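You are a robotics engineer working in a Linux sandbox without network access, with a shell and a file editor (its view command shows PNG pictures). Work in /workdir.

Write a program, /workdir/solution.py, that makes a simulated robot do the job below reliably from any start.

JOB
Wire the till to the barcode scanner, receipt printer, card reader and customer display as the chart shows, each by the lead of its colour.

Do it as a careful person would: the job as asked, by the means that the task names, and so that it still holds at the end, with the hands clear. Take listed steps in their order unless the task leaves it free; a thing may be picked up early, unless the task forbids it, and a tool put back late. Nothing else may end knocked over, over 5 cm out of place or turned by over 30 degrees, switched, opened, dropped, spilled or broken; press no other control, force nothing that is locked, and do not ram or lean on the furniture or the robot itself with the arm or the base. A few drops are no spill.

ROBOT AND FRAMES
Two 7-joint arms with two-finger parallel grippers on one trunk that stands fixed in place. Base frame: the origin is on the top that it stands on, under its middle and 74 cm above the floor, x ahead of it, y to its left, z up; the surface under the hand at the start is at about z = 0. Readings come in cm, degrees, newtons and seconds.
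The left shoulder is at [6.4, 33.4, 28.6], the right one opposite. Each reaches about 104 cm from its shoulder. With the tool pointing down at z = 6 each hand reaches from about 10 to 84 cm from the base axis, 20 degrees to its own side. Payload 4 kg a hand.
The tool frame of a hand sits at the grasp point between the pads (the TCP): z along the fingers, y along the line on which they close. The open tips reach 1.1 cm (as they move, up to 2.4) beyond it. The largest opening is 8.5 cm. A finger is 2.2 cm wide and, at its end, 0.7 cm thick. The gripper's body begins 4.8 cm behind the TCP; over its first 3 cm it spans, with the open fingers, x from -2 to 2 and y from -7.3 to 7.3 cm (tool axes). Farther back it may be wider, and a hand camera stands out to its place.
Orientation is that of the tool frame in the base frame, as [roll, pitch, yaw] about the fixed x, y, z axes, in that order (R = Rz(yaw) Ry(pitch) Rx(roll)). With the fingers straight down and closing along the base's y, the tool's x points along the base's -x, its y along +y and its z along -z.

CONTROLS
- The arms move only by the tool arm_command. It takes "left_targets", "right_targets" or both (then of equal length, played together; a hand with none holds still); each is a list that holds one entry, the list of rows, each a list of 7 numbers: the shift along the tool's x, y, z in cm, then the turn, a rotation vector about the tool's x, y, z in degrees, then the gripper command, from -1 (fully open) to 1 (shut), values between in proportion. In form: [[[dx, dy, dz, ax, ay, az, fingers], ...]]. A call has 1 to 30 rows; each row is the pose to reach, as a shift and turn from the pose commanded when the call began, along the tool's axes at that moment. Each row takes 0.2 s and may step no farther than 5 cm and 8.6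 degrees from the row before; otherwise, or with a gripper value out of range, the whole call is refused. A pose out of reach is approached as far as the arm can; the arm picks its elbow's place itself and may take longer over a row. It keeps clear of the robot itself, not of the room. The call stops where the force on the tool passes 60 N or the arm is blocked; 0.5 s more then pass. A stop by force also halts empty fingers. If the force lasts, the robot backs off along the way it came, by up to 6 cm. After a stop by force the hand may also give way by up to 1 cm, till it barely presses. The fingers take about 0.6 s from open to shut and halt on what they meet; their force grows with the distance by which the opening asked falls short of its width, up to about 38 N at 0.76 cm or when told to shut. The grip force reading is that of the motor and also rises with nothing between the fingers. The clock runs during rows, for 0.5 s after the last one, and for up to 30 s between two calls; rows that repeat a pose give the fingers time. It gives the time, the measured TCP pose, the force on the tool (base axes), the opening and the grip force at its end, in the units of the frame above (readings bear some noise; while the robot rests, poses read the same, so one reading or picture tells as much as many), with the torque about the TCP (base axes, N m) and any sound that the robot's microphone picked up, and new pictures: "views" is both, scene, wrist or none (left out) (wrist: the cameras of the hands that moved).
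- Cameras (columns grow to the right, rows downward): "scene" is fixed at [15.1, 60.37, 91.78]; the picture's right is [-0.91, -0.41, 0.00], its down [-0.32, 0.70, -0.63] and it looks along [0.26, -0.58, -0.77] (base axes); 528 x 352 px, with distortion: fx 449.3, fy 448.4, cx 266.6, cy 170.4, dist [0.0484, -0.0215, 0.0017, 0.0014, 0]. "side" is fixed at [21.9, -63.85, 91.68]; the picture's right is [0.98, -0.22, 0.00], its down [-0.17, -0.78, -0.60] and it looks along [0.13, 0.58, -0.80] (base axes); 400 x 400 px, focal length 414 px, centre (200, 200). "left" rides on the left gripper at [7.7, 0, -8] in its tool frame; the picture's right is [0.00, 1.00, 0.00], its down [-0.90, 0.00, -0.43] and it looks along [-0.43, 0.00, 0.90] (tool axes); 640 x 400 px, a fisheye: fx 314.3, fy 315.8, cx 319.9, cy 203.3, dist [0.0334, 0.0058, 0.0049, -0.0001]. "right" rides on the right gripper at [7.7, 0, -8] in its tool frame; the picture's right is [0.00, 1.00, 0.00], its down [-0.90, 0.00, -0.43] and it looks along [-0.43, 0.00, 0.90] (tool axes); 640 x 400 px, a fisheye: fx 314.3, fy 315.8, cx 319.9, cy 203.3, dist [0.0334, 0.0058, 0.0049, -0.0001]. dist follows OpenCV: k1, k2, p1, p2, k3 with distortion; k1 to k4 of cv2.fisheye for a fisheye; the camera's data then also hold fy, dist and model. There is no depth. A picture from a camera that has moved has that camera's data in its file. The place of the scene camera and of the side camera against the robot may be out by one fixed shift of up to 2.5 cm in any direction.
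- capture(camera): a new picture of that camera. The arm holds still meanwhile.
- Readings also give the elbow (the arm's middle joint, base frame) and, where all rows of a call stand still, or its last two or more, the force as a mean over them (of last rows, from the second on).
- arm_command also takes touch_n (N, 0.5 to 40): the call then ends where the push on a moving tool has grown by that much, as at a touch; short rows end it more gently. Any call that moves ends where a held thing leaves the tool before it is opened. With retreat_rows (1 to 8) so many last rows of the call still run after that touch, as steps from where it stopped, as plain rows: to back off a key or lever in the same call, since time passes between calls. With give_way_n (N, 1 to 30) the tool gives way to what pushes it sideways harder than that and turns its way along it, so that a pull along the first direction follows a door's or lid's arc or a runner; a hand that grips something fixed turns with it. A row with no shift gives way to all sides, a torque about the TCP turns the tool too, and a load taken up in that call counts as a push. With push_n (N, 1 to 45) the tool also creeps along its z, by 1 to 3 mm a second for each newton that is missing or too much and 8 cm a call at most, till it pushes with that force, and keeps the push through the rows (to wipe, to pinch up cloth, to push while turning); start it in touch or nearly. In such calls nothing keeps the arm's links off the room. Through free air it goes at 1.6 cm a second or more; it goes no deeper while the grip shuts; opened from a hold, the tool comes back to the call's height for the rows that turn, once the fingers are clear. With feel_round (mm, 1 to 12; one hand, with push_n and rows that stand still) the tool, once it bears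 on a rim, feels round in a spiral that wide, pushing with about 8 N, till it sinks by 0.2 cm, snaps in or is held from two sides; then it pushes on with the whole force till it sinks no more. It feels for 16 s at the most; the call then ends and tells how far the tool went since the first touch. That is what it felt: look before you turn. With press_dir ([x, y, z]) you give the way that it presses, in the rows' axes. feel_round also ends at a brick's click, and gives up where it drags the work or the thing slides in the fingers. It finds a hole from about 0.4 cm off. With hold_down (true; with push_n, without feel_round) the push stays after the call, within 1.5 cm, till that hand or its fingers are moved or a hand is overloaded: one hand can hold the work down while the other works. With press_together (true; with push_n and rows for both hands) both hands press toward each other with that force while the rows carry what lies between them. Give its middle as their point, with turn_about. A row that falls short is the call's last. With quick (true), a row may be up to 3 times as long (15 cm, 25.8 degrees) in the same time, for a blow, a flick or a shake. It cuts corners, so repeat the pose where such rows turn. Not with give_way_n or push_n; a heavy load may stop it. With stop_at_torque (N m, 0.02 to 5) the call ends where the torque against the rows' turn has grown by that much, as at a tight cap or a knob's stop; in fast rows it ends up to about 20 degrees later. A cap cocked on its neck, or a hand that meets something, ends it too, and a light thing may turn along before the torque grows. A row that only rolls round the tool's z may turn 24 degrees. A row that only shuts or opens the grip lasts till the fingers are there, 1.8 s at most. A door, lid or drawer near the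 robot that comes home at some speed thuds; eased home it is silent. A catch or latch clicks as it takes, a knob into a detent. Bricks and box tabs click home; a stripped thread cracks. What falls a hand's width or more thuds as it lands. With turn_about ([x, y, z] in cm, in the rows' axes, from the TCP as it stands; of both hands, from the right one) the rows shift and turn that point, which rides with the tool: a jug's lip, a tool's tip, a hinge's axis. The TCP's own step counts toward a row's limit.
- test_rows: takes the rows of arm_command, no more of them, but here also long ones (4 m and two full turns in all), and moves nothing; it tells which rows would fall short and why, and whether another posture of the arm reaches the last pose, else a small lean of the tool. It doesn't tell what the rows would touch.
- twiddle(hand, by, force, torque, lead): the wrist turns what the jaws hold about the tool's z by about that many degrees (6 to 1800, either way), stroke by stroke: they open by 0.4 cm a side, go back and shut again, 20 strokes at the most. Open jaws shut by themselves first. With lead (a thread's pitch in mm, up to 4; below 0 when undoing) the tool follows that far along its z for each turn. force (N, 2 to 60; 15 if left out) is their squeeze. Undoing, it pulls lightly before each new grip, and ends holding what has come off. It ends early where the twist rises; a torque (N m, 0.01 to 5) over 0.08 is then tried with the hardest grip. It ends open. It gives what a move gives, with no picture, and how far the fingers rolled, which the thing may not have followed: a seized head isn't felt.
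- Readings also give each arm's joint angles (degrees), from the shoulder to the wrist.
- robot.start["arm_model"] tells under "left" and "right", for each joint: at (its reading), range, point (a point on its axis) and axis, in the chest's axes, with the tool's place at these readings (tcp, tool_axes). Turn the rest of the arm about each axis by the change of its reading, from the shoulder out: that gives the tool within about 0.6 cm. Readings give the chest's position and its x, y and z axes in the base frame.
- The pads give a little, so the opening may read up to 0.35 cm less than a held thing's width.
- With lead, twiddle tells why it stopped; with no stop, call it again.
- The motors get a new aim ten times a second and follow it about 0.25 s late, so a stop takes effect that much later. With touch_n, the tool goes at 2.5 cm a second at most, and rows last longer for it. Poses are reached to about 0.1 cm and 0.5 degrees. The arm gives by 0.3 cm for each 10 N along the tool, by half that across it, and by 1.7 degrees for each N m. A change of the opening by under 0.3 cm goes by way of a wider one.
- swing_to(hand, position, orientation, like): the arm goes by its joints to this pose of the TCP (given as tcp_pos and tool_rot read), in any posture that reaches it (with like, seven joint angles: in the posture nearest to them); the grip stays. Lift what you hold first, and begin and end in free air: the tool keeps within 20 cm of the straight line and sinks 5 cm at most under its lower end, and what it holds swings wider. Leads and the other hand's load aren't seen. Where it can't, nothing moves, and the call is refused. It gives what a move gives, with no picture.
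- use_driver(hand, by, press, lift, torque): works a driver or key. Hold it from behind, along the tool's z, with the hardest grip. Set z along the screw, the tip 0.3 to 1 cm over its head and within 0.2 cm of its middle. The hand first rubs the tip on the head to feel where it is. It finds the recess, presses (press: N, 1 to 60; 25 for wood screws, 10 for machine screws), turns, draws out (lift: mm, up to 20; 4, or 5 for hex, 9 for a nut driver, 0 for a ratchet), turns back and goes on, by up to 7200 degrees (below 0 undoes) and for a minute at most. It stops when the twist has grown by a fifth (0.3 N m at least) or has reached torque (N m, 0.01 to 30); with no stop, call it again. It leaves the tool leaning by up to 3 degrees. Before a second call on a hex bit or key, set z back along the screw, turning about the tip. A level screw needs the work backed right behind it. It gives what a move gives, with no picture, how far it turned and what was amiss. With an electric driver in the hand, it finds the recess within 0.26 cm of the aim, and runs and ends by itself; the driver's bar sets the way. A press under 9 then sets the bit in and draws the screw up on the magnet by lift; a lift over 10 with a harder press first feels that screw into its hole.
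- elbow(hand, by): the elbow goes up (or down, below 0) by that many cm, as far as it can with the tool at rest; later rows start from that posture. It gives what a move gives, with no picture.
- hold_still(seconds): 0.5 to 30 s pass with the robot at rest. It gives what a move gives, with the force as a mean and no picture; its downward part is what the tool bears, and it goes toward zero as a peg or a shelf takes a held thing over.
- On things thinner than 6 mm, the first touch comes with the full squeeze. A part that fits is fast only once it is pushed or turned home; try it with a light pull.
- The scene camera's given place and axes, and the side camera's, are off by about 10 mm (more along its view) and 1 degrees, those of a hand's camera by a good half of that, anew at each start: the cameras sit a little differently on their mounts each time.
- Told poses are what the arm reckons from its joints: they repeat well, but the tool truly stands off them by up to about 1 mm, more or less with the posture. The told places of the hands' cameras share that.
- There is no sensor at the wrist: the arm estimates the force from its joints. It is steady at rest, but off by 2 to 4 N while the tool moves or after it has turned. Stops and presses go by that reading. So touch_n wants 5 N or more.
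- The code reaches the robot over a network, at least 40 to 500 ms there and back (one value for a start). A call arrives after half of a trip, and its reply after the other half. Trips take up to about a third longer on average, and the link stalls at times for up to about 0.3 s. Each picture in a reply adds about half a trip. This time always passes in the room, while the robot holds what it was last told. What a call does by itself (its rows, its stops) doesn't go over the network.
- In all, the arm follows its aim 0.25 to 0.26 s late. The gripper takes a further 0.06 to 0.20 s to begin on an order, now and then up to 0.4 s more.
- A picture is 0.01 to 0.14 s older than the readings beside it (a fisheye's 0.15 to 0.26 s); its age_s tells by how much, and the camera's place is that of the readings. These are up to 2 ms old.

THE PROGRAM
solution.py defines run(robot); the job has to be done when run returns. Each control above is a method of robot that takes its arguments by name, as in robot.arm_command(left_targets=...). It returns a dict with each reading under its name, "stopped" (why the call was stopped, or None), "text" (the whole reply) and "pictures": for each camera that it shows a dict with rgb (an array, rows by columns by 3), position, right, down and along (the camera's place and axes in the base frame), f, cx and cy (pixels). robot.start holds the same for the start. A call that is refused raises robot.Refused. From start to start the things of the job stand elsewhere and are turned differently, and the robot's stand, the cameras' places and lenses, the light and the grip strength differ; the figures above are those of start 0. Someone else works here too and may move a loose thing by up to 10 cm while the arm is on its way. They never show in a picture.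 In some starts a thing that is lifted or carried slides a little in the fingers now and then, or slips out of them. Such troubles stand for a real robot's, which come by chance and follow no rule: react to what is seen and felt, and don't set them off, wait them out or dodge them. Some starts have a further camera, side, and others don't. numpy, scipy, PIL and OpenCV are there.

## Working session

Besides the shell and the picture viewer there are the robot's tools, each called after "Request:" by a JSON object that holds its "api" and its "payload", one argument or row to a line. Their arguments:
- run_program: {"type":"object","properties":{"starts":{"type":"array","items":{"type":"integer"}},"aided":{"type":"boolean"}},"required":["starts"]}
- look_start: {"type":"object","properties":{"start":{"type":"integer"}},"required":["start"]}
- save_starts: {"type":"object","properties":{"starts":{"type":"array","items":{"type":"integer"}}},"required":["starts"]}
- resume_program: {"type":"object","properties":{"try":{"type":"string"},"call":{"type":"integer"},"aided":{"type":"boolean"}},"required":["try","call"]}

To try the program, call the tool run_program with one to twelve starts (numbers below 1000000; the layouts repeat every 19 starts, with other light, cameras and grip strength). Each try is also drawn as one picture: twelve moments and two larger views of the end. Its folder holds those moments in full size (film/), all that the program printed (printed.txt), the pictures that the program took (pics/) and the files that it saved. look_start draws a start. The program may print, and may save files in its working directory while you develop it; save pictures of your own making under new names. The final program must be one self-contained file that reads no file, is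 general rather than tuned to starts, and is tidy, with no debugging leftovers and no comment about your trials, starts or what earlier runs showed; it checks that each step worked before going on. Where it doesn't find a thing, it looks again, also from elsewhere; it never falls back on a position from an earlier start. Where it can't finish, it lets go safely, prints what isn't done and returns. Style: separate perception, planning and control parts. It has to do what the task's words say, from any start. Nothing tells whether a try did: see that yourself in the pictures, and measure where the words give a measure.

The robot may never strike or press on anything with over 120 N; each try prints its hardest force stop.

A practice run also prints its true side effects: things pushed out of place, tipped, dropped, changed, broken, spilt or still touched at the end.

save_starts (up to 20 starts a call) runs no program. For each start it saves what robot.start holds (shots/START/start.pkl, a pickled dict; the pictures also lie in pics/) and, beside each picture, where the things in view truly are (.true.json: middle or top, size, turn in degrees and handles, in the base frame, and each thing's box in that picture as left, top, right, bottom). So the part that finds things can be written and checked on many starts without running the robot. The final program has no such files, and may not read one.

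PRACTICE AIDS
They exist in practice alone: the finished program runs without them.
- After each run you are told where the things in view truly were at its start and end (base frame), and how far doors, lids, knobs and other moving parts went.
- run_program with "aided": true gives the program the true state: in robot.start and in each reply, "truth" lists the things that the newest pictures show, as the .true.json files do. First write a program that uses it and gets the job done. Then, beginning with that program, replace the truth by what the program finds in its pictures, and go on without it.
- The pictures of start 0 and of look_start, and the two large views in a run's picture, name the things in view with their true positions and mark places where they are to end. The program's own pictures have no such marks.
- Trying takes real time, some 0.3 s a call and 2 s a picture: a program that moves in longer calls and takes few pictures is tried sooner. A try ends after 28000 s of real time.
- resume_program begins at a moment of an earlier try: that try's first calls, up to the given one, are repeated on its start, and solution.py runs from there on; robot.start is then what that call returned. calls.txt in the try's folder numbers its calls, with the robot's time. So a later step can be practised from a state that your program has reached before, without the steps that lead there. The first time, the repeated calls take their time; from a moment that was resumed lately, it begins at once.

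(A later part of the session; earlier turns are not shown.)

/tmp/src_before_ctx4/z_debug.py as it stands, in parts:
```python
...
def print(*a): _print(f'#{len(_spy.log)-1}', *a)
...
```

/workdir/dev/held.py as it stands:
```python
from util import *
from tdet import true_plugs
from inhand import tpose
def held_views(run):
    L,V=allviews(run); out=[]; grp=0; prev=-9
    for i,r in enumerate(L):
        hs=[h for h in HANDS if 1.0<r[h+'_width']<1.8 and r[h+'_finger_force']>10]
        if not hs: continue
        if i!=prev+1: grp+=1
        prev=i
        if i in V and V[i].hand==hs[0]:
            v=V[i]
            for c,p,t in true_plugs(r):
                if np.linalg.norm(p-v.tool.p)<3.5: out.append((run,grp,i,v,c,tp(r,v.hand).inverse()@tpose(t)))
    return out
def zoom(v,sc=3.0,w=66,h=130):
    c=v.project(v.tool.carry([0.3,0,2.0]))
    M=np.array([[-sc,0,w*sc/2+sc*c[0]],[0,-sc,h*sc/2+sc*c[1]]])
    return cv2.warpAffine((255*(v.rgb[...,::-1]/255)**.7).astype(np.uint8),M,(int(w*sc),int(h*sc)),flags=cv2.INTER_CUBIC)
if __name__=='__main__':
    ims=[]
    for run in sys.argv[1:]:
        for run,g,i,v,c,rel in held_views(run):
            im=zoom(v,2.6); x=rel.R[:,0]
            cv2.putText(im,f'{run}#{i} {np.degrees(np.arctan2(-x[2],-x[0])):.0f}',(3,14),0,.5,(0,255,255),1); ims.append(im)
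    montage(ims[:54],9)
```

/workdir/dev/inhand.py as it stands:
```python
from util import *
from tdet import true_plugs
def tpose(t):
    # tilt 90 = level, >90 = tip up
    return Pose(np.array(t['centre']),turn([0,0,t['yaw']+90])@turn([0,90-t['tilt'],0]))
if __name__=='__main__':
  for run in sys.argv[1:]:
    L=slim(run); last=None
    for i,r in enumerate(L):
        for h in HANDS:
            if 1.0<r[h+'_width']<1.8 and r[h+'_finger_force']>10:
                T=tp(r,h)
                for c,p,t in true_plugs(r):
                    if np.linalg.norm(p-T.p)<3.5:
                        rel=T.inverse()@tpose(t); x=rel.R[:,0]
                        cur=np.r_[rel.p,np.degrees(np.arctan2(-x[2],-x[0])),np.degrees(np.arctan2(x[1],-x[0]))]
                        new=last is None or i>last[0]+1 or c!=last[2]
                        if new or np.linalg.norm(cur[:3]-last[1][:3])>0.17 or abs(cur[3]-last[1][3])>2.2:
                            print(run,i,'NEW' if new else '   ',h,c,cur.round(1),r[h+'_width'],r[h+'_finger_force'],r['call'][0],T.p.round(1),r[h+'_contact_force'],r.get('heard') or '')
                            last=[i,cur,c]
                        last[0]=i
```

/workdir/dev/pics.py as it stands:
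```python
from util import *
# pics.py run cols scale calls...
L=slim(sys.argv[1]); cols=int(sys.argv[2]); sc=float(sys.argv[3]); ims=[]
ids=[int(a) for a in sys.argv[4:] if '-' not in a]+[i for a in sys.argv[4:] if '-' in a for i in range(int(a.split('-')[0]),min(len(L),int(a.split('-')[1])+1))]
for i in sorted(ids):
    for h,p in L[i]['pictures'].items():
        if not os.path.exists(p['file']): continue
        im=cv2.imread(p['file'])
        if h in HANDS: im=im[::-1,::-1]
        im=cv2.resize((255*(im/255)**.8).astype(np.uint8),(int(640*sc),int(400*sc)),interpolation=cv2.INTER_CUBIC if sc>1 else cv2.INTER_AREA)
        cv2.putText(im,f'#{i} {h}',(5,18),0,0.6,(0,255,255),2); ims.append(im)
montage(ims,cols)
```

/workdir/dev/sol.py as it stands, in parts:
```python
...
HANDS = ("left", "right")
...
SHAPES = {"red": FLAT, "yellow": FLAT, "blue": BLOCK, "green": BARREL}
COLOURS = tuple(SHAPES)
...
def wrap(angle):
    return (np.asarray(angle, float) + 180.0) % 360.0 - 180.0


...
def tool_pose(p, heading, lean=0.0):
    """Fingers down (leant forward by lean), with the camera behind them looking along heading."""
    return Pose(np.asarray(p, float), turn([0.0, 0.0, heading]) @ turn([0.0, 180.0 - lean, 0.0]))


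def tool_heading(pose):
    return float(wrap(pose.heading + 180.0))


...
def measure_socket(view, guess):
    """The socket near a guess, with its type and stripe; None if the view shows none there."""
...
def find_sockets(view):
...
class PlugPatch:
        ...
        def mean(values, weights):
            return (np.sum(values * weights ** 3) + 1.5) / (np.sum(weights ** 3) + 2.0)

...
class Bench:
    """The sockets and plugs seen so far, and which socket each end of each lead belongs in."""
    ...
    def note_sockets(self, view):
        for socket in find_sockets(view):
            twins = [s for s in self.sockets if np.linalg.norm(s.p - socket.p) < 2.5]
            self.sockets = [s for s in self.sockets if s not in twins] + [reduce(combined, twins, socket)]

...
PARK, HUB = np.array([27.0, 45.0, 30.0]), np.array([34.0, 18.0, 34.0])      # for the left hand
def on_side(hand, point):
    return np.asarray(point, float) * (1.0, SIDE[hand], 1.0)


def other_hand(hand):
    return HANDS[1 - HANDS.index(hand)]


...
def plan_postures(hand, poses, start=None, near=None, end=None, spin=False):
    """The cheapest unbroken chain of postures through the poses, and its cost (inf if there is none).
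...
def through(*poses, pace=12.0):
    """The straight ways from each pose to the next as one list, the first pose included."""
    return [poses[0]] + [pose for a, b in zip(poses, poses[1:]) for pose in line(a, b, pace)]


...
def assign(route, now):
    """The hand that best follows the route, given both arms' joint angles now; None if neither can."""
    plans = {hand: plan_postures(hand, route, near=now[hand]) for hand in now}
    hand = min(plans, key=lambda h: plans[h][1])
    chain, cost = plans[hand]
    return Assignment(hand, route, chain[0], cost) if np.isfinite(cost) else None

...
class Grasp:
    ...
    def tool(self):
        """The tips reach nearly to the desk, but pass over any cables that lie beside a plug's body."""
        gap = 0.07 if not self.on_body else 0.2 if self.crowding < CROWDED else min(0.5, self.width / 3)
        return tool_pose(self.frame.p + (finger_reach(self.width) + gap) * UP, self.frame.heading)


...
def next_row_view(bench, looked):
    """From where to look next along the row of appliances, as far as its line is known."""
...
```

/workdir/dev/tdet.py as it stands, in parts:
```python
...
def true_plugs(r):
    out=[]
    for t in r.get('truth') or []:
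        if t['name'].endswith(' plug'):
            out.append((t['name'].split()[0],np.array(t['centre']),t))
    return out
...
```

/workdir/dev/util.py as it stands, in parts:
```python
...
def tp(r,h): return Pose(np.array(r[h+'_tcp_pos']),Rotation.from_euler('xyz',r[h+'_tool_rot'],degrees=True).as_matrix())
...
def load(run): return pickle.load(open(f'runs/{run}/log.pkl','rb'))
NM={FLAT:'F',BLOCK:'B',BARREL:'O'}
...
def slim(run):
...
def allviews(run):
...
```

View /tmp/a.png

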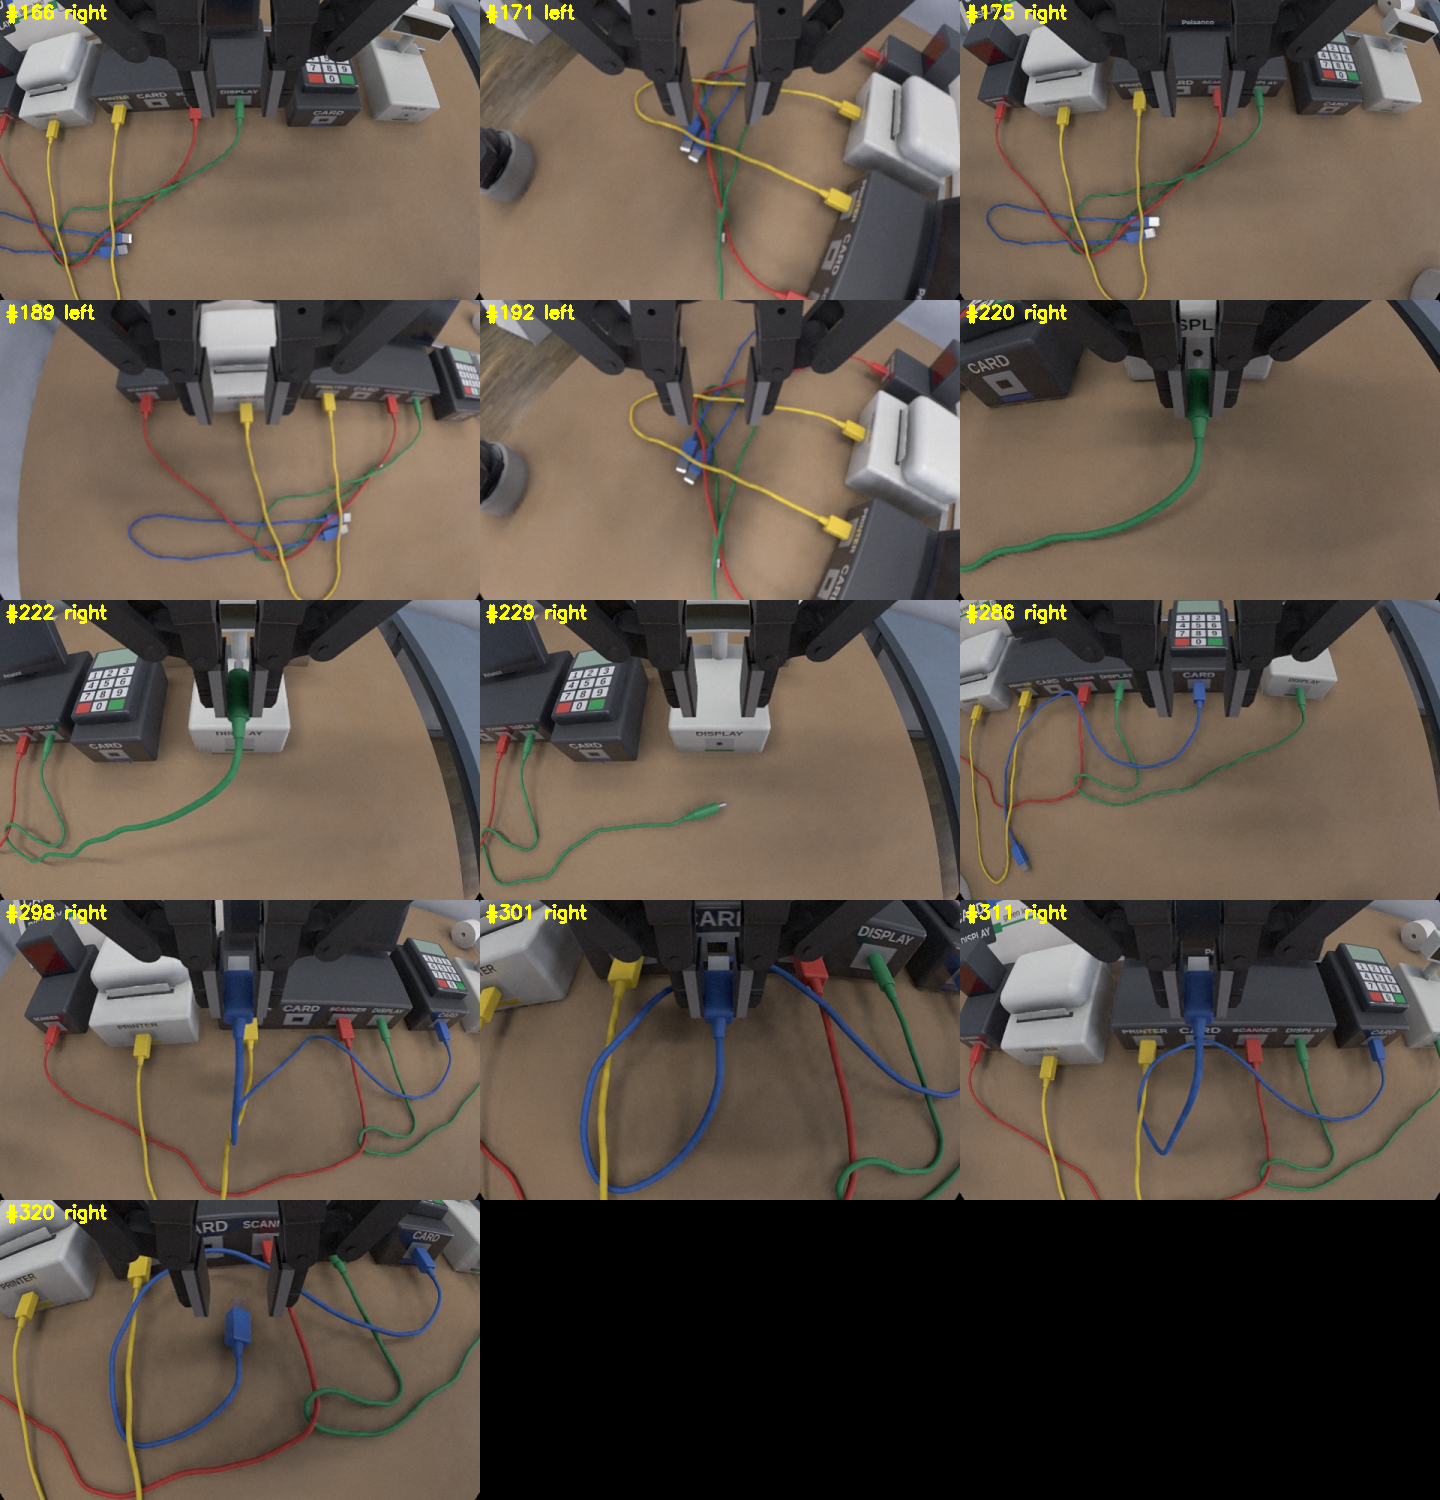

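```bash
cd /workdir && for s in 20 22 23 24 25; do echo == $s; grep -n -B3 "SETBACK\|left the tool\|Not done" runs/009_start$s/printed.txt | cut -c1-230 | grep -v "sight\|line up\|check\|arm_command snap\| lie " | head -24; done
```

```text
== 20
60-#143 ('blue', 'till') [23.9  6.3  0.7] -102 0.94 ('right', 3.9)
62-#150   grip [-1.3  0.  -0. ] 3.2 1.8 width 0.52
63:#150   SETBACK the grip on the blue plug is 0.52 cm wide
--
87-#216 ('red', 'device') [18.6 -2.   0.6] 102 0.92 ('left', 9.2)
89-#226   grip [-0.1  0.   0. ] 2.45 1.87 width 1.72
90:#229   SETBACK swing_to was refused: it found no way there; nothing moved
== 22
61-#140   push {'push_n': 20.0} [ 1.66 -0.01 -0.08 -0.2   0.6  -0.09] [-3.6, 1.0, 0.3] snap
63-#144 ('blue', 'till') [30.4 32.4  0.7] -81 0.9 None
64:#146   SETBACK there is no way to get at the blue plug
--
75-#183   push {'push_n': 20.0} [ 1.74 -0.06 -0.04 -0.1   0.6   0.27] [-10.3, 1.4, 3.3] snap
77-#187 ('blue', 'till') [23.1 29.3  0.7] -169 0.94 None
78:#189   SETBACK there is no way to get at the blue plug
79-#193 search {'blue'} [33. 10. 24.]
80-#193 ('blue', 'till') [23.2 29.   0.7] -169 0.95 None
81:#195   SETBACK there is no way to get at the blue plug
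82-#197 search {'blue'} [33. 10. 24.]
83-#197 ('blue', 'till') [23.2 29.   0.7] -169 0.95 None
84:#199   SETBACK there is no way to get at the blue plug
85-#201 search {'blue'} [33. 10. 24.]
86-#201 ('blue', 'till') [23.2 29.1  0.7] -169 0.95 None
87:#203   SETBACK there is no way to get at the blue plug
--
89-#205 ('blue', 'till') [23.2 29.   0.7] -170 0.95 None
90-#207   shift 1.83 [33.4 28.2  2.4] [37.  21.   2.4] left 0.96
91-      #216 arm_command None stopped in row 9 (left hand): the force on the tool changed by as much as was asked; the commanded pose now lies on the row's line, as far along as the tool got
92:#216   SETBACK the left fingers came down on something
== 23
91-#235   push {'push_n': 20.0} [ 3.81 -0.1  -0.01 -0.6   1.1   0.03] [-18.6, -0.1, 7.3] snap
93-#239 ('red', 'till') [ 26.6 -29.7   0.6] 85 0.94 None
94:#241   SETBACK there is no way to get at the red plug
95-#241 ('red', 'device') [ 30.5 -30.4   0.6] 88 0.94 None
96:#243   SETBACK there is no way to get at the red plug
97-#243 ('red', 'till') [ 26.6 -29.8   0.6] 85 0.95 None
98:#245   SETBACK there is no way to get at the red plug
99-#245 ('red', 'device') [ 30.5 -30.4   0.6] 88 0.94 None
100:#247   SETBACK there is no way to get at the red plug
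101-#247 ('red', 'till') [ 26.5 -29.8   0.6] 85 0.95 None
102:#249   SETBACK there is no way to get at the red plug
103-#249 ('red', 'device') [ 30.6 -30.4   0.6] 88 0.94 None
104:#251   SETBACK there is no way to get at the red plug
105-#251 ('red', 'till') [ 26.5 -29.8   0.6] 85 0.95 None
106:#253   SETBACK there is no way to get at the red plug
107-#253 ('red', 'device') [ 30.5 -30.4   0.6] 88 0.94 None
108:#255   SETBACK there is no way to get at the red plug
109-#255 ('red', 'till') [ 26.5 -29.8   0.6] 85 0.95 None
110:#257   SETBACK there is no way to get at the red plug
111-#257 ('red', 'device') [ 30.5 -30.4   0.6] 88 0.94 None
112:#259   SETBACK there is no way to get at the red plug
113-#259 ('red', 'till') [ 26.5 -29.8   0.6] 85 0.95 None
114:#261   SETBACK there is no way to get at the red plug
115-#261 ('red', 'device') [ 30.5 -30.4   0.6] 88 0.94 None
== 24
49-#121   push {'push_n': 20.0} [ 0.82  0.02 -0.34 -0.01  1.8   0.48] [-14.8, 1.5, 0.9] 
50-#122   push {'push_n': 20.0} [ 0.89 -0.01 -0.41 -0.01  2.3   0.48] [-19.6, 0.8, -0.1] 
51-#123   push {'push_n': 20.0} [ 0.93  0.   -0.47 -0.01  2.4   0.48] [-19.5, 0.8, -1.3] 
52:      #124 arm_command None stopped in row 8 (right hand): the held thing left the tool; the commanded pose is now the measured one
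53-#124   push {'push_n': 24.0, 'feel_round': 4.0} [ 1.31 -0.24  0.09 -0.    0.3   0.38] [-3.6, 0.1, 1.0] 
54-#125   push {'push_n': 26.0} [ 2.13 -0.31  0.09 -0.41  2.5   0.59] [-26.4, 0.2, 14.5] 
55-#126   push {'push_n': 26.0} [ 2.14 -0.32  0.1  -0.41  2.5   0.59] [-25.8, -0.3, 15.5] 
56:#127   SETBACK the green plug didn't go home in the device
--
58-#132 ('green', 'device') [ 38.3 -19.9   0.6] -34 0.92 ('left', 2.6)
59-#136   shift 0.16 [ 35.1 -16.9   2.4] [ 31.6 -14.9   2.4] right 0.94
60-      #143 arm_command None stopped in row 9 (right hand): the force on the tool changed by as much as was asked; the commanded pose now lies on the row's line, as far along as the tool got
61:#143   SETBACK the right fingers came down on something
--
115-#287 ('red', 'device') [23.1  7.5  0.6] 79 0.94 ('left', 13.6)
117-#302   grip [-1.  0.  0.] 3.3 0.02 width 1.7
118:#305   SETBACK swing_to was refused: it found no way there; nothing moved
== 25
1:#7 Not done: swing_to was refused: it found no way there; nothing moved
```

```bash
cd /workdir && sed -n 40,66p runs/009_start24/printed.txt | cut -c1-200; python dev/pics.py 9s24 3 0.75 104-143; cp /tmp/a.png /tmp/b.png; python - <<'E'
import sys; sys.path[:0]=['dev']
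from util import *
from tdet import true_plugs
L=slim('9s24')
for i in range(108,130):
    r=L[i]
    if r['pictures']: print(i,[(p.tolist(),t['tilt'],round(float(wrap(t['yaw']+90)))) for c,p,t in true_plugs(r) if c=='green'], r['right_tcp_pos'],r['right_width'])
for run,ids in (('9s25',range(4,8)),('9s20',range(226,231)),('9s24',range(303,307))):
    L=slim(run)
    for i in ids:
        if i<len(L):
            r=L[i]; k=r['call'][1]; h=k.get('hand') or ('left' if 'left_targets' in k else 'right')
            print(run,i,r['call'][0],h,r[h+'_tcp_pos'],r[h+'_tool_rot'],r[h+'_joint angles'],'other',r[other_hand(h)+'_tcp_pos'])
E
```

```text
      #99 arm_command snap None
#99   push {'push_n': 20.0} [-0.04  0.03 -0.   -0.5   1.    0.43] [-19.7, 0.4, 4.8] snap
#103   check ('green', 'till') -0.15
#103 ('green', 'device') [37.1 19.2  0.6] -66 0.94 ('right', 4.7)
#107   lie [-0.1  -0.    0.19  0.   -0.72 -0.04] 0.88 0.91 [ 0.07 -0.    0.    0.    0.   -0.44]
#110   grip [-1.3  0.  -0. ] 1.95 0.94 width 1.15
#115   sight True [ 41.38 -24.31   2.79] 0.2 [ 41.4  -24.33   2.79] 0.3
#118   slip [-0.25 -1.65] 1.15
#118   line up [ 0.02  0.03 -0.    0.    0.   -0.  ]
#121   push {'push_n': 20.0} [ 0.82  0.02 -0.34 -0.01  1.8   0.48] [-14.8, 1.5, 0.9] 
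#122   push {'push_n': 20.0} [ 0.89 -0.01 -0.41 -0.01  2.3   0.48] [-19.6, 0.8, -0.1] 
#123   push {'push_n': 20.0} [ 0.93  0.   -0.47 -0.01  2.4   0.48] [-19.5, 0.8, -1.3] 
      #124 arm_command None stopped in row 8 (right hand): the held thing left the tool; the commanded pose is now the measured one
#124   push {'push_n': 24.0, 'feel_round': 4.0} [ 1.31 -0.24  0.09 -0.    0.3   0.38] [-3.6, 0.1, 1.0] 
#125   push {'push_n': 26.0} [ 2.13 -0.31  0.09 -0.41  2.5   0.59] [-26.4, 0.2, 14.5] 
#126   push {'push_n': 26.0} [ 2.14 -0.32  0.1  -0.41  2.5   0.59] [-25.8, -0.3, 15.5] 
#127   SETBACK the green plug didn't go home in the device
#132 search {'green'} [33. 10. 24.]
#132 ('green', 'device') [ 38.3 -19.9   0.6] -34 0.92 ('left', 2.6)
#136   shift 0.16 [ 35.1 -16.9   2.4] [ 31.6 -14.9   2.4] right 0.94
      #143 arm_command None stopped in row 9 (right hand): the force on the tool changed by as much as was asked; the commanded pose now lies on the row's line, as far along as the tool got
#143   SETBACK the right fingers came down on something
#144 ('green', 'device') [ 38.2 -19.8   0.6] -33 0.94 ('right', 2.8)
#146   rake 0.36 [ 37.4 -18.5   2.6] [ 32.5 -18.6   2.6] left 0.95
      #151 arm_command None stopped in row 7 (left hand): the force on the tool changed by as much as was asked; the commanded pose now lies on the row's line, as far along as the tool got
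#154 ('green', 'device') [ 34.8 -19.9   0.6] -33 0.95 ('left', 2.1)
#157   stale [(array([ 37.9, -19.7,   0.6]), -32, 0.94)]
115 [([36.0, -17.3, 15.7], 91, 1), ([41.7, 1.3, 2.8], 90, 0)] [34.33, -17.31, 17.98] 1.15
118 [([38.0, -24.4, 2.8], 91, 1), ([41.7, 1.3, 2.8], 90, 0)] [36.3, -24.41, 5.09] 1.15
9s25 4 swing_to left [42.17, 38.39, 30.08] [180.0, 2.7, -179.8] [49.1, 12.1, 70.6, 101.9, -13.1, 71.9, -155.4] other [29.98, -21.98, 24.01]
9s25 5 swing_to left [29.99, 22.02, 24.03] [-179.8, 7.9, -179.9] [92.4, -14.2, 52.8, 127.7, 19.5, 56.2, 129.8] other [29.98, -21.98, 24.01]
9s25 6 arm_command left [30.0, 22.02, 24.03] [-179.8, 7.9, -179.9] [92.4, -14.1, 52.8, 127.7, 19.5, 56.2, 129.8] other [29.98, -21.98, 24.01]
9s25 7 arm_command left [33.96, 17.91, 34.02] [-180.0, 8.1, -179.9] [94.2, -9.5, 53.3, 106.0, 13.4, 73.8, 136.0] other [29.99, -21.97, 24.01]
9s20 226 arm_command left [19.03, -2.39, 2.91] [-179.8, 0.0, -79.2] [76.6, 36.2, 9.5, 120.0, -13.2, 24.7, 22.3] other [27.03, -45.01, 30.0]
9s20 227 arm_command left [19.03, -2.38, 4.06] [-179.8, -0.1, -79.2] [77.1, 34.6, 10.2, 119.7, -12.6, 26.5, 21.8] other [27.03, -45.0, 30.0]
9s20 228 arm_command left [19.13, -2.38, 12.05] [179.7, -0.2, -78.6] [78.8, 24.3, 12.7, 115.7, -8.5, 40.7, 17.9] other [27.03, -45.0, 29.99]
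9s20 229 swing_to left [26.24, 18.4, 14.99] [179.9, -0.4, -127.5] [74.5, 7.9, 44.3, 135.0, -9.2, 39.8, 104.1] other [27.04, -45.0, 30.0]
9s20 230 arm_command left [26.29, 18.41, 18.03] [180.0, -0.3, -127.5] [77.0, 2.5, 44.2, 131.6, -2.8, 46.7, 96.6] other [27.03, -45.01, 29.99]
9s24 303 arm_command left [22.49, 3.64, 3.67] [179.8, -0.1, -101.6] [-106.1, -34.2, -156.2, 126.4, -32.6, 25.3, 77.7] other [27.02, -45.0, 29.96]
9s24 304 arm_command left [22.56, 3.66, 12.09] [179.8, -0.1, -101.5] [-97.6, -23.3, -146.1, 121.5, -20.2, 40.6, 66.3] other [27.02, -45.0, 29.96]
9s24 305 swing_to left [27.61, 21.16, 15.03] [179.7, 0.1, -141.6] [-99.5, -14.6, -113.8, 132.8, -19.4, 43.0, 141.1] other [27.02, -45.0, 29.96]
9s24 306 arm_command left [27.63, 21.18, 18.07] [179.7, 0.1, -141.6] [-90.7, -9.3, -108.1, 129.4, -11.5, 48.5, 131.7] other [27.03, -45.0, 29.96]
```

View /tmp/b.png

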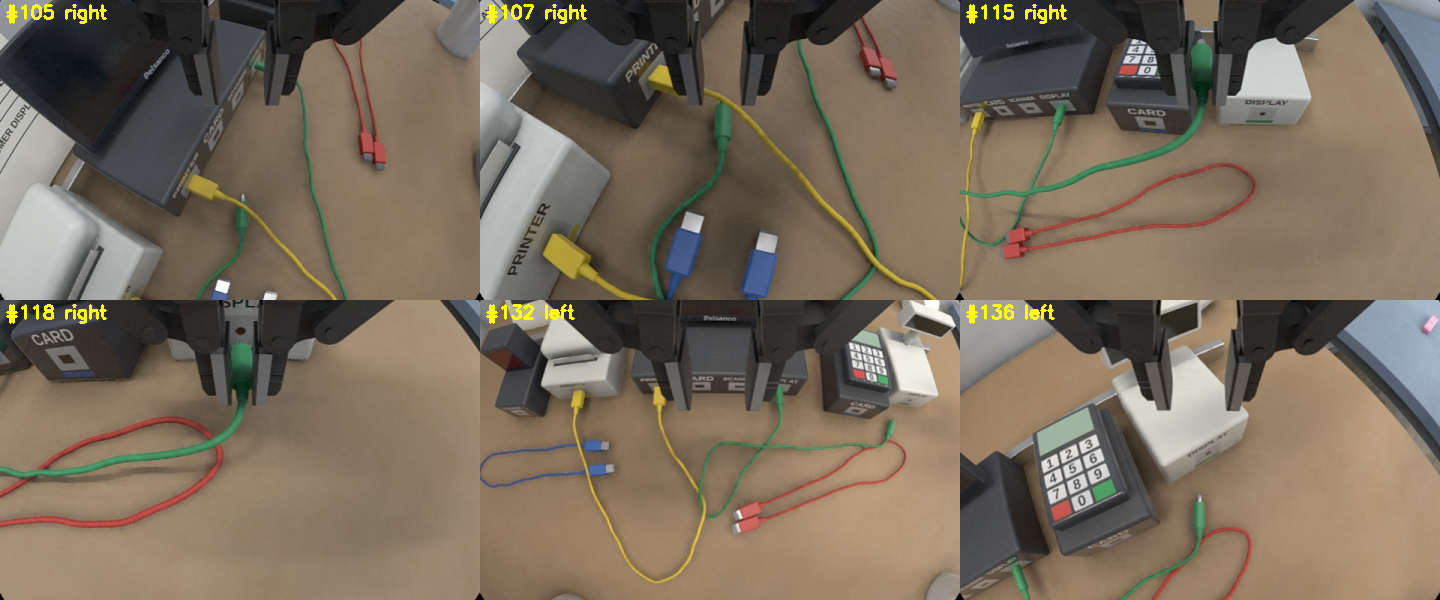

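```bash
cd /workdir && cat dev/tslip.py; grep -h " slip " runs/009_*/printed.txt | wc -l
```

```text
from held import *
for run in sys.argv[1:]:
  nom={}
  for run,g,i,v,c,rel in held_views(run):
    s=SHAPES[c]; body=rel.nudged([-(s.tip-1.1)/2,0,0,0,0,0]); x=rel.R[:,0]
    if g not in nom: nom[g]=Pose(np.array([body.p[0],0,v.tool.p[2]-s.height/2]),turn([0,180,0])); continue
    tip=lambda P:P.carry([s.length/2+s.tip,0,0])[2]
    print(run,g,i,c,'true',np.round([tip(body)-tip(nom[g]),np.degrees(np.arctan2(-x[2],-x[0]))],2),'est',np.round(slip_of(v,Plug(c,nom[g])),2))
80
```

```bash
cd /workdir && cat dev/held.py; cat > dev/tslip2.py <<'E'
from util import *
from tdet import true_plugs
import re
# line-up views: truth against the printed estimate
rows=[]
for run in sys.argv[1:]:
    L=slim(run); n,_,s=run.partition('s'); T=open(glob.glob(f'runs/{int(n):03d}_start{s}')[0]+'/printed.txt').read().splitlines()
    col=None
    for k,l in enumerate(T):
        m=re.match(r"#\d+ \('(\w+)', '(\w+)'\)",l)
        if m: col=m[1]
        m=re.match(r"#(\d+)   grip \[\s*(\S+)",l)
        if m: st=float(m[2]); gi=int(m[1])
        m=re.match(r"#(\d+)   slip \[\s*(\S+)\s+(\S+?)\s*\]",l)
        if m:
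            i=int(m[1]); r=L[i]; h=list(r['pictures'])[0]; tool=tp(r,h); S=SHAPES[col]
            c,p,t=min((x for x in true_plugs(r) if x[0]==col),key=lambda x:np.linalg.norm(x[1]-tool.p))
            pitch=90-t['tilt']; off=(S.tip-1.1)/2
            tipz=p[2]+np.sin(np.radians(pitch))*(S.length/2+S.tip-off)
            nomz=tool.p[2]-(L[gi][h+'_tcp_pos'][2]-S.height/2)
            rows.append((col,st,nomz-tipz,pitch,float(m[2]),float(m[3]),run,i,nomz-p[2]))
for c in COLOURS:
    R=[r for r in rows if r[0]==c]; a=np.array([r[1:6] for r in R]); ok=np.abs(a[:,2])<2.5
    print(c,len(R),'true sink',a[ok,1].mean().round(2),a[ok,1].std().round(2),'est',a[ok,3].mean().round(2),a[ok,3].std().round(2),'true pitch',a[ok,2].mean().round(1),'est',a[ok,4].mean().round(1),a[ok,4].std().round(1))
    for r in R:
        if abs(r[2]-r[4])>0.19 or abs(r[3])>=2.5: print('   ',r[6],r[7],'st',r[1],'true',round(r[2],2),r[3],'mid',round(r[8],2),'est',r[4],r[5])
E
python dev/tslip2.py 9s19 9s20 9s21 9s22 9s23 9s24 9s26 9s27 9s28 9s29
```

```text
from util import *
from tdet import true_plugs
from inhand import tpose
def held_views(run):
    L,V=allviews(run); out=[]; grp=0; prev=-9
    for i,r in enumerate(L):
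        hs=[h for h in HANDS if 1.0<r[h+'_width']<1.8 and r[h+'_finger_force']>10]
        if not hs: continue
        if i!=prev+1: grp+=1
        prev=i
        if i in V and V[i].hand==hs[0]:
            v=V[i]
            for c,p,t in true_plugs(r):
                if np.linalg.norm(p-v.tool.p)<3.5: out.append((run,grp,i,v,c,tp(r,v.hand).inverse()@tpose(t)))
    return out
def zoom(v,sc=3.0,w=66,h=130):
    c=v.project(v.tool.carry([0.3,0,2.0]))
    M=np.array([[-sc,0,w*sc/2+sc*c[0]],[0,-sc,h*sc/2+sc*c[1]]])
    return cv2.warpAffine((255*(v.rgb[...,::-1]/255)**.7).astype(np.uint8),M,(int(w*sc),int(h*sc)),flags=cv2.INTER_CUBIC)
if __name__=='__main__':
    ims=[]
    for run in sys.argv[1:]:
        for run,g,i,v,c,rel in held_views(run):
            im=zoom(v,2.6); x=rel.R[:,0]
            cv2.putText(im,f'{run}#{i} {np.degrees(np.arctan2(-x[2],-x[0])):.0f}',(3,14),0,.5,(0,255,255),1); ims.append(im)
    montage(ims[:54],9)
red 19 true sink 0.0 0.05 est -0.11 0.04 true pitch -0.2 est -0.9 1.5
    9s21 233 st -0.7 true 0.25 -4 mid 0.09 est -0.27 2.14
    9s22 90 st -0.3 true 0.05 0 mid 0.05 est -0.16 -1.19
    9s24 280 st -0.3 true -0.37 5 mid -0.17 est -0.09 -5.03
    9s26 31 st -0.4 true 0.99 -14 mid 0.42 est -0.05 6.44
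    9s28 189 st -0.1 true 0.13 -3 mid 0.01 est -0.17 -1.04
    9s29 130 st -0.4 true 0.09 -2 mid 0.01 est -0.1 3.66
yellow 20 true sink 0.01 0.04 est -0.13 0.05 true pitch -0.2 est -1.0 1.8
    9s22 22 st -0.4 true 0.0 0 mid 0.0 est -0.23 -0.57
    9s22 44 st -1.0 true 0.16 -3 mid 0.04 est -0.28 1.52
    9s24 39 st -0.3 true 0.2 -3 mid 0.08 est -0.23 3.33
    9s26 113 st -0.3 true 0.29 -6 mid 0.04 est -0.3 0.95
    9s27 105 st -0.4 true -0.2 3 mid -0.08 est -0.1 -2.96
    9s28 122 st -0.3 true 0.13 -3 mid 0.01 est -0.19 0.87
    9s29 31 st -1.3 true 0.12 -2 mid 0.04 est -0.17 2.97
blue 19 true sink -0.01 0.02 est -0.08 0.07 true pitch -0.2 est -1.1 1.0
    9s21 147 st -0.4 true 0.26 -6 mid -0.01 est -0.33 2.92
    9s22 180 st -0.4 true 0.17 -3 mid 0.04 est -0.09 -0.67
    9s24 205 st -0.1 true 0.16 -8 mid -0.19 est -0.58 3.27
    9s26 278 st -1.3 true 0.06 -3 mid -0.07 est -0.28 1.77
    9s26 301 st -0.1 true 0.45 -9 mid 0.05 est -0.37 4.07
    9s29 210 st -0.4 true 0.16 -4 mid -0.02 est -0.21 0.04
    9s29 232 st -1.3 true 0.11 -3 mid -0.02 est -0.32 0.69
green 22 true sink 0.01 0.05 est -0.06 0.07 true pitch -0.3 est -1.0 1.2
    9s21 69 st -1.0 true -0.32 4 mid -0.15 est -0.08 -3.66
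    9s24 118 st -1.3 true 0.04 -1 mid 0.0 est -0.25 -1.65
    9s26 159 st -0.4 true 0.09 -1 mid 0.05 est -0.1 -1.14
    9s26 220 st -0.1 true 0.22 -11 mid -0.24 est -0.6 3.89
    9s28 100 st -0.4 true 0.11 -4 mid -0.06 est -0.15 2.41
```

```bash
cd /workdir && cat > dev/t25.py <<'E'
from util import *
np.set_printoptions(suppress=True,precision=1,linewidth=200)
L,V=allviews('9s25'); b=Bench()
for i,v in V.items():
    if i>0: b.note_sockets(v)
print([(s.p.round(1),round(s.heading),s.stripe,round(s.error,2)) for s in b.sockets])
g=next_row_view(b,[]); now={h:np.array(L[6][h+'_joint angles']) for h in HANDS}
t=assign([g],now); print(g.p,tool_heading(g),t.hand,t.joints,t.cost)
hub=tool_pose(on_side('left',HUB),30.0)
ch,c=plan_postures('left',through(hub,g),near=np.array(L[7]['left_joint angles']),end=t.joints,spin=True); print(np.array(ch),c)
# all swings that succeeded with a large change
for run in ['9s%d'%k for k in (19,20,21,22,23,24,26,27,28,29)]:
    L=slim(run)
    for a,r in zip(L,L[1:]):
        if r['call'][0]=='swing_to':
            h=r['call'][1]['hand']; A,B=np.array(a[h+'_joint angles']),np.array(r[h+'_joint angles'])
            if np.abs(A-B)[:6].max()>100 and run in('9s20','9s24','9s27'): print(run,h,A,B,np.abs(B-r['call'][1]['like']).max().round(),round(r['time']-a['time'],1))
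E
python dev/t25.py | head -40; cat dev/tstripe.py
```

```text
[(array([45.8, 15.9,  2.8]), -43, None, np.float64(0.1)), (array([ 18.8, -11.1,   2.8]), -46, 'green', np.float64(0.09)), (array([29.6, -0.1,  2.8]), -51, 'blue', np.float64(0.09)), (array([37.9,  7.4,  2.8]), -43, None, np.float64(0.1)), (array([58.7, 30.9,  2.8]), -46, 'yellow', np.float64(0.13)), (array([41.8, 11.7,  2.8]), -43, None, np.float64(0.09)), (array([49.8, 20.2,  2.8]), -43, None, np.float64(0.1))]
[50.5 36.  18. ] -43.040749664631676 left [ 24.1  28.9  51.7 108.2 134.6 -55.6  93.2] 4.445294547330401
[[100.2  25.7 103.   99.3 154.9 -87.2 -24.6]
 [ 84.5  24.4  95.3 107.4 151.6 -72.1  12.7]
 [ 54.3  21.1  70.8 111.2 147.4 -58.   49.2]
 [ 24.1  28.9  51.7 108.2 134.6 -55.6  93.2]] 9.774819578128687
9s24 left [ 10.1   6.8 -16.5  93.6  -1.8  86.8 153.9] [ -39.7   27.8  -99.4   97.9 -152.6  -87.1  -92.1] 6.0 15.8
9s24 right [ -3.3   7.9 -31.4  93.5  -0.6  86.1 146.6] [ -40.9   24.7  -96.7   98.  -155.3  -85.5  -88.6] 6.0 14.6
9s24 left [ -40.9   10.8  -79.9   97.5 -169.1  -80.9  -40.5] [ -85.    -7.8 -101.    98.1   -8.    80.3  135.1] 9.0 13.8
9s27 right [ -6.7  12.1 -37.3  90.8   1.4  89.8 149.8] [ -40.8   25.1  -96.9   97.9 -155.2  -85.7  -88.7] 6.0 15.0
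9s27 right [ -30.3   34.6  -91.5   90.2 -155.9  -96.4  -61.2] [-36.    7.2 -70.5  97.7   6.9  79.9 114.3] 4.0 12.8
9s27 right [  6.6  10.2 -20.1  91.   -2.   90.2 153.6] [ -40.9   24.6  -96.9   98.  -155.2  -85.5  -88.4] 6.0 14.6
from util import *
import sol
rec=[]
orig=sol.stripe_colour
def spy(view,colours):
    logs = np.log(np.maximum(colours[3], 0.0) + 8.0); ch=logs[[0, 2]] - logs[1] - view.camera.desk
    st=colourfulness(ch); n=max(st,key=st.get)
    spy.last=(colours[0].round(),colours[1].round(),colours[3].round(),ch.round(2),n,round(float(st[n]),2),round(float(np.linalg.norm(colours[3] / colours[3].sum() - colours[0] / colours[0].sum())),3))
    return orig(view,colours)
sol.stripe_colour=spy
for run in sys.argv[1:]:
    L,V=allviews(run)
    for i,v in V.items():
        if 0<i<=20:
            for s in find_sockets(v):
                s2=measure_socket(v,s)
                if s2 and s2.shape==BLOCK: print(run,i,s2.p.round(0)[:2],s2.stripe,round(s2.error,2),*spy.last)
```

```bash
cd /workdir && cp -r src /tmp/src_before_ctx5 && cat > dev/tstripe2.py <<'E'
from util import *
import sol
orig=sol.stripe_colour
def spy(view,colours):
    logs=np.log(np.maximum(colours,0)+8); ch=logs[:,[0,2]]-logs[:,1:2]
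    spy.last=(ch[3]-ch[0],ch[3]-view.camera.desk,ch[3]+0*ch[1],ch[1],ch[0],colours[:,1]); return orig(view,colours)
sol.stripe_colour=spy
rows=[]
for run in sys.argv[1:]:
    L,V=allviews(run)
    T=[t for t in L[0]['truth']]
    for i,v in V.items():
        if 0<i<=16 and v.opening>8:
            for s in find_sockets(v):
                s2=measure_socket(v,s)
                if s2: rows.append((run,i,s2.p,NM[s2.shape],s2.stripe,s2.error,*spy.last))
pickle.dump(rows,open('/tmp/stripes.pkl','wb'))
E
time python dev/tstripe2.py 9s19 9s20 9s21 9s22 9s23 9s24 9s25 9s26 9s27 9s28 9s29 9s30 8s2 8s5 8s12; python - <<'E'
import pickle,numpy as np
np.set_printoptions(suppress=True,precision=2,linewidth=200)
R=pickle.load(open('/tmp/stripes.pkl','rb'))
from collections import defaultdict
G=defaultdict(list)
for r in R: G[r[3],r[4]].append(r)
for k,g in G.items():
    d=np.array([r[6] for r in g]); e=np.array([r[8]-r[9] for r in g])
    print(k,len(g),'stripe-body',d.min(0),np.median(d,0),d.max(0),' stripe-plate',e.min(0),np.median(e,0),e.max(0))
for r in R:
    if r[4] is None and np.linalg.norm(r[6])>0.15: print(r[0],r[1],r[2][:2],r[3],round(r[5],2),r[6],r[8]-r[9],r[11].round())
E
```

```text
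('F', 'yellow') 35 stripe-body [ 0.08 -1.01] [ 0.13 -0.78] [ 0.16 -0.38]  stripe-plate [ 0.08 -1.05] [ 0.14 -0.81] [ 0.17 -0.38]
('B', None) 57 stripe-body [-0.22 -0.07] [ 0.01 -0.01] [0.07 0.51]  stripe-plate [-0.11 -0.21] [ 0.11 -0.09] [0.17 0.38]
('F', None) 81 stripe-body [-0.01 -0.09] [ 0.02 -0.02] [0.23 0.06]  stripe-plate [ 0.08 -0.19] [ 0.12 -0.11] [ 0.23 -0.02]
('F', 'red') 29 stripe-body [ 0.52 -0.2 ] [ 0.69 -0.14] [ 0.89 -0.09]  stripe-plate [ 0.63 -0.29] [ 0.82 -0.23] [ 1.   -0.18]
('B', 'blue') 20 stripe-body [-0.41  0.49] [-0.27  0.56] [-0.17  0.65]  stripe-plate [-0.31  0.37] [-0.16  0.46] [-0.05  0.54]
('O', None) 37 stripe-body [ 0.   -0.04] [ 0.02 -0.  ] [0.04 0.17]  stripe-plate [ 0.08 -0.16] [ 0.12 -0.1 ] [ 0.15 -0.01]
('O', 'green') 23 stripe-body [-0.67 -0.48] [-0.49 -0.39] [-0.33 -0.28]  stripe-plate [-0.67 -0.51] [-0.48 -0.41] [-0.32 -0.31]
9s20 7 [ 42.94 -11.07] B 0.11 [-0.19  0.47] [-0.05  0.33] [29. 81. 21. 33.]
9s20 10 [ 43.09 -11.21] B 0.08 [-0.15  0.45] [-0.02  0.32] [32. 75. 27. 36.]
9s22 3 [42.71 18.91] F 0.13 [0.23 0.01] [ 0.23 -0.14] [45. 91. 36. 28.]
9s22 5 [ 40.63 -11.42] B 0.11 [-0.21  0.46] [-0.09  0.32] [31. 85. 21. 39.]
9s24 2 [ 40.06 -11.37] B 0.1 [-0.21  0.47] [-0.11  0.34] [30. 90. 18. 42.]
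9s24 5 [ 40.03 -11.16] B 0.11 [-0.21  0.43] [-0.08  0.3 ] [ 37. 106.  31.  48.]
9s24 8 [ 39.99 -11.34] B 0.1 [-0.15  0.4 ] [-0.05  0.22] [36. 86. 28. 47.]
9s26 6 [ 40.02 -10.26] B 0.13 [-0.1   0.34] [-0.03  0.26] [ 52. 100.  49.  50.]
9s27 5 [ 40.3  -13.77] B 0.11 [-0.19  0.51] [-0.08  0.38] [ 42. 103.  36.  45.]
9s30 3 [ 39.42 -11.39] B 0.09 [-0.17  0.41] [-0.08  0.29] [ 51. 132.  35.  62.]
9s30 5 [ 39.52 -11.25] B 0.11 [-0.09  0.34] [-0.    0.09] [ 61. 113.  52.  64.]
9s30 12 [ 39.46 -11.4 ] B 0.08 [-0.18  0.39] [-0.1   0.27] [ 51. 122.  43.  68.]
9s30 16 [ 39.42 -11.4 ] B 0.07 [-0.2   0.41] [-0.11  0.3 ] [ 50. 133.  37.  72.]
8s5 3 [ 39.89 -11.24] B 0.09 [-0.16  0.37] [-0.08  0.25] [37. 91. 29. 45.]
8s5 6 [ 40.05 -11.1 ] B 0.11 [-0.15  0.38] [-0.07  0.26] [35. 93. 29. 45.]
8s5 9 [ 39.75 -11.21] B 0.09 [-0.07  0.16] [-0.01  0.02] [51. 91. 46. 60.]
8s5 14 [ 40.04 -10.98] B 0.11 [-0.22  0.46] [-0.11  0.31] [32. 88. 28. 42.]
8s12 4 [42.84  1.39] O 0.1 [0.02 0.17] [ 0.11 -0.08] [39. 94. 35. 26.]
real	2m38.082s
user	2m27.894s
sys	0m3.428s
```

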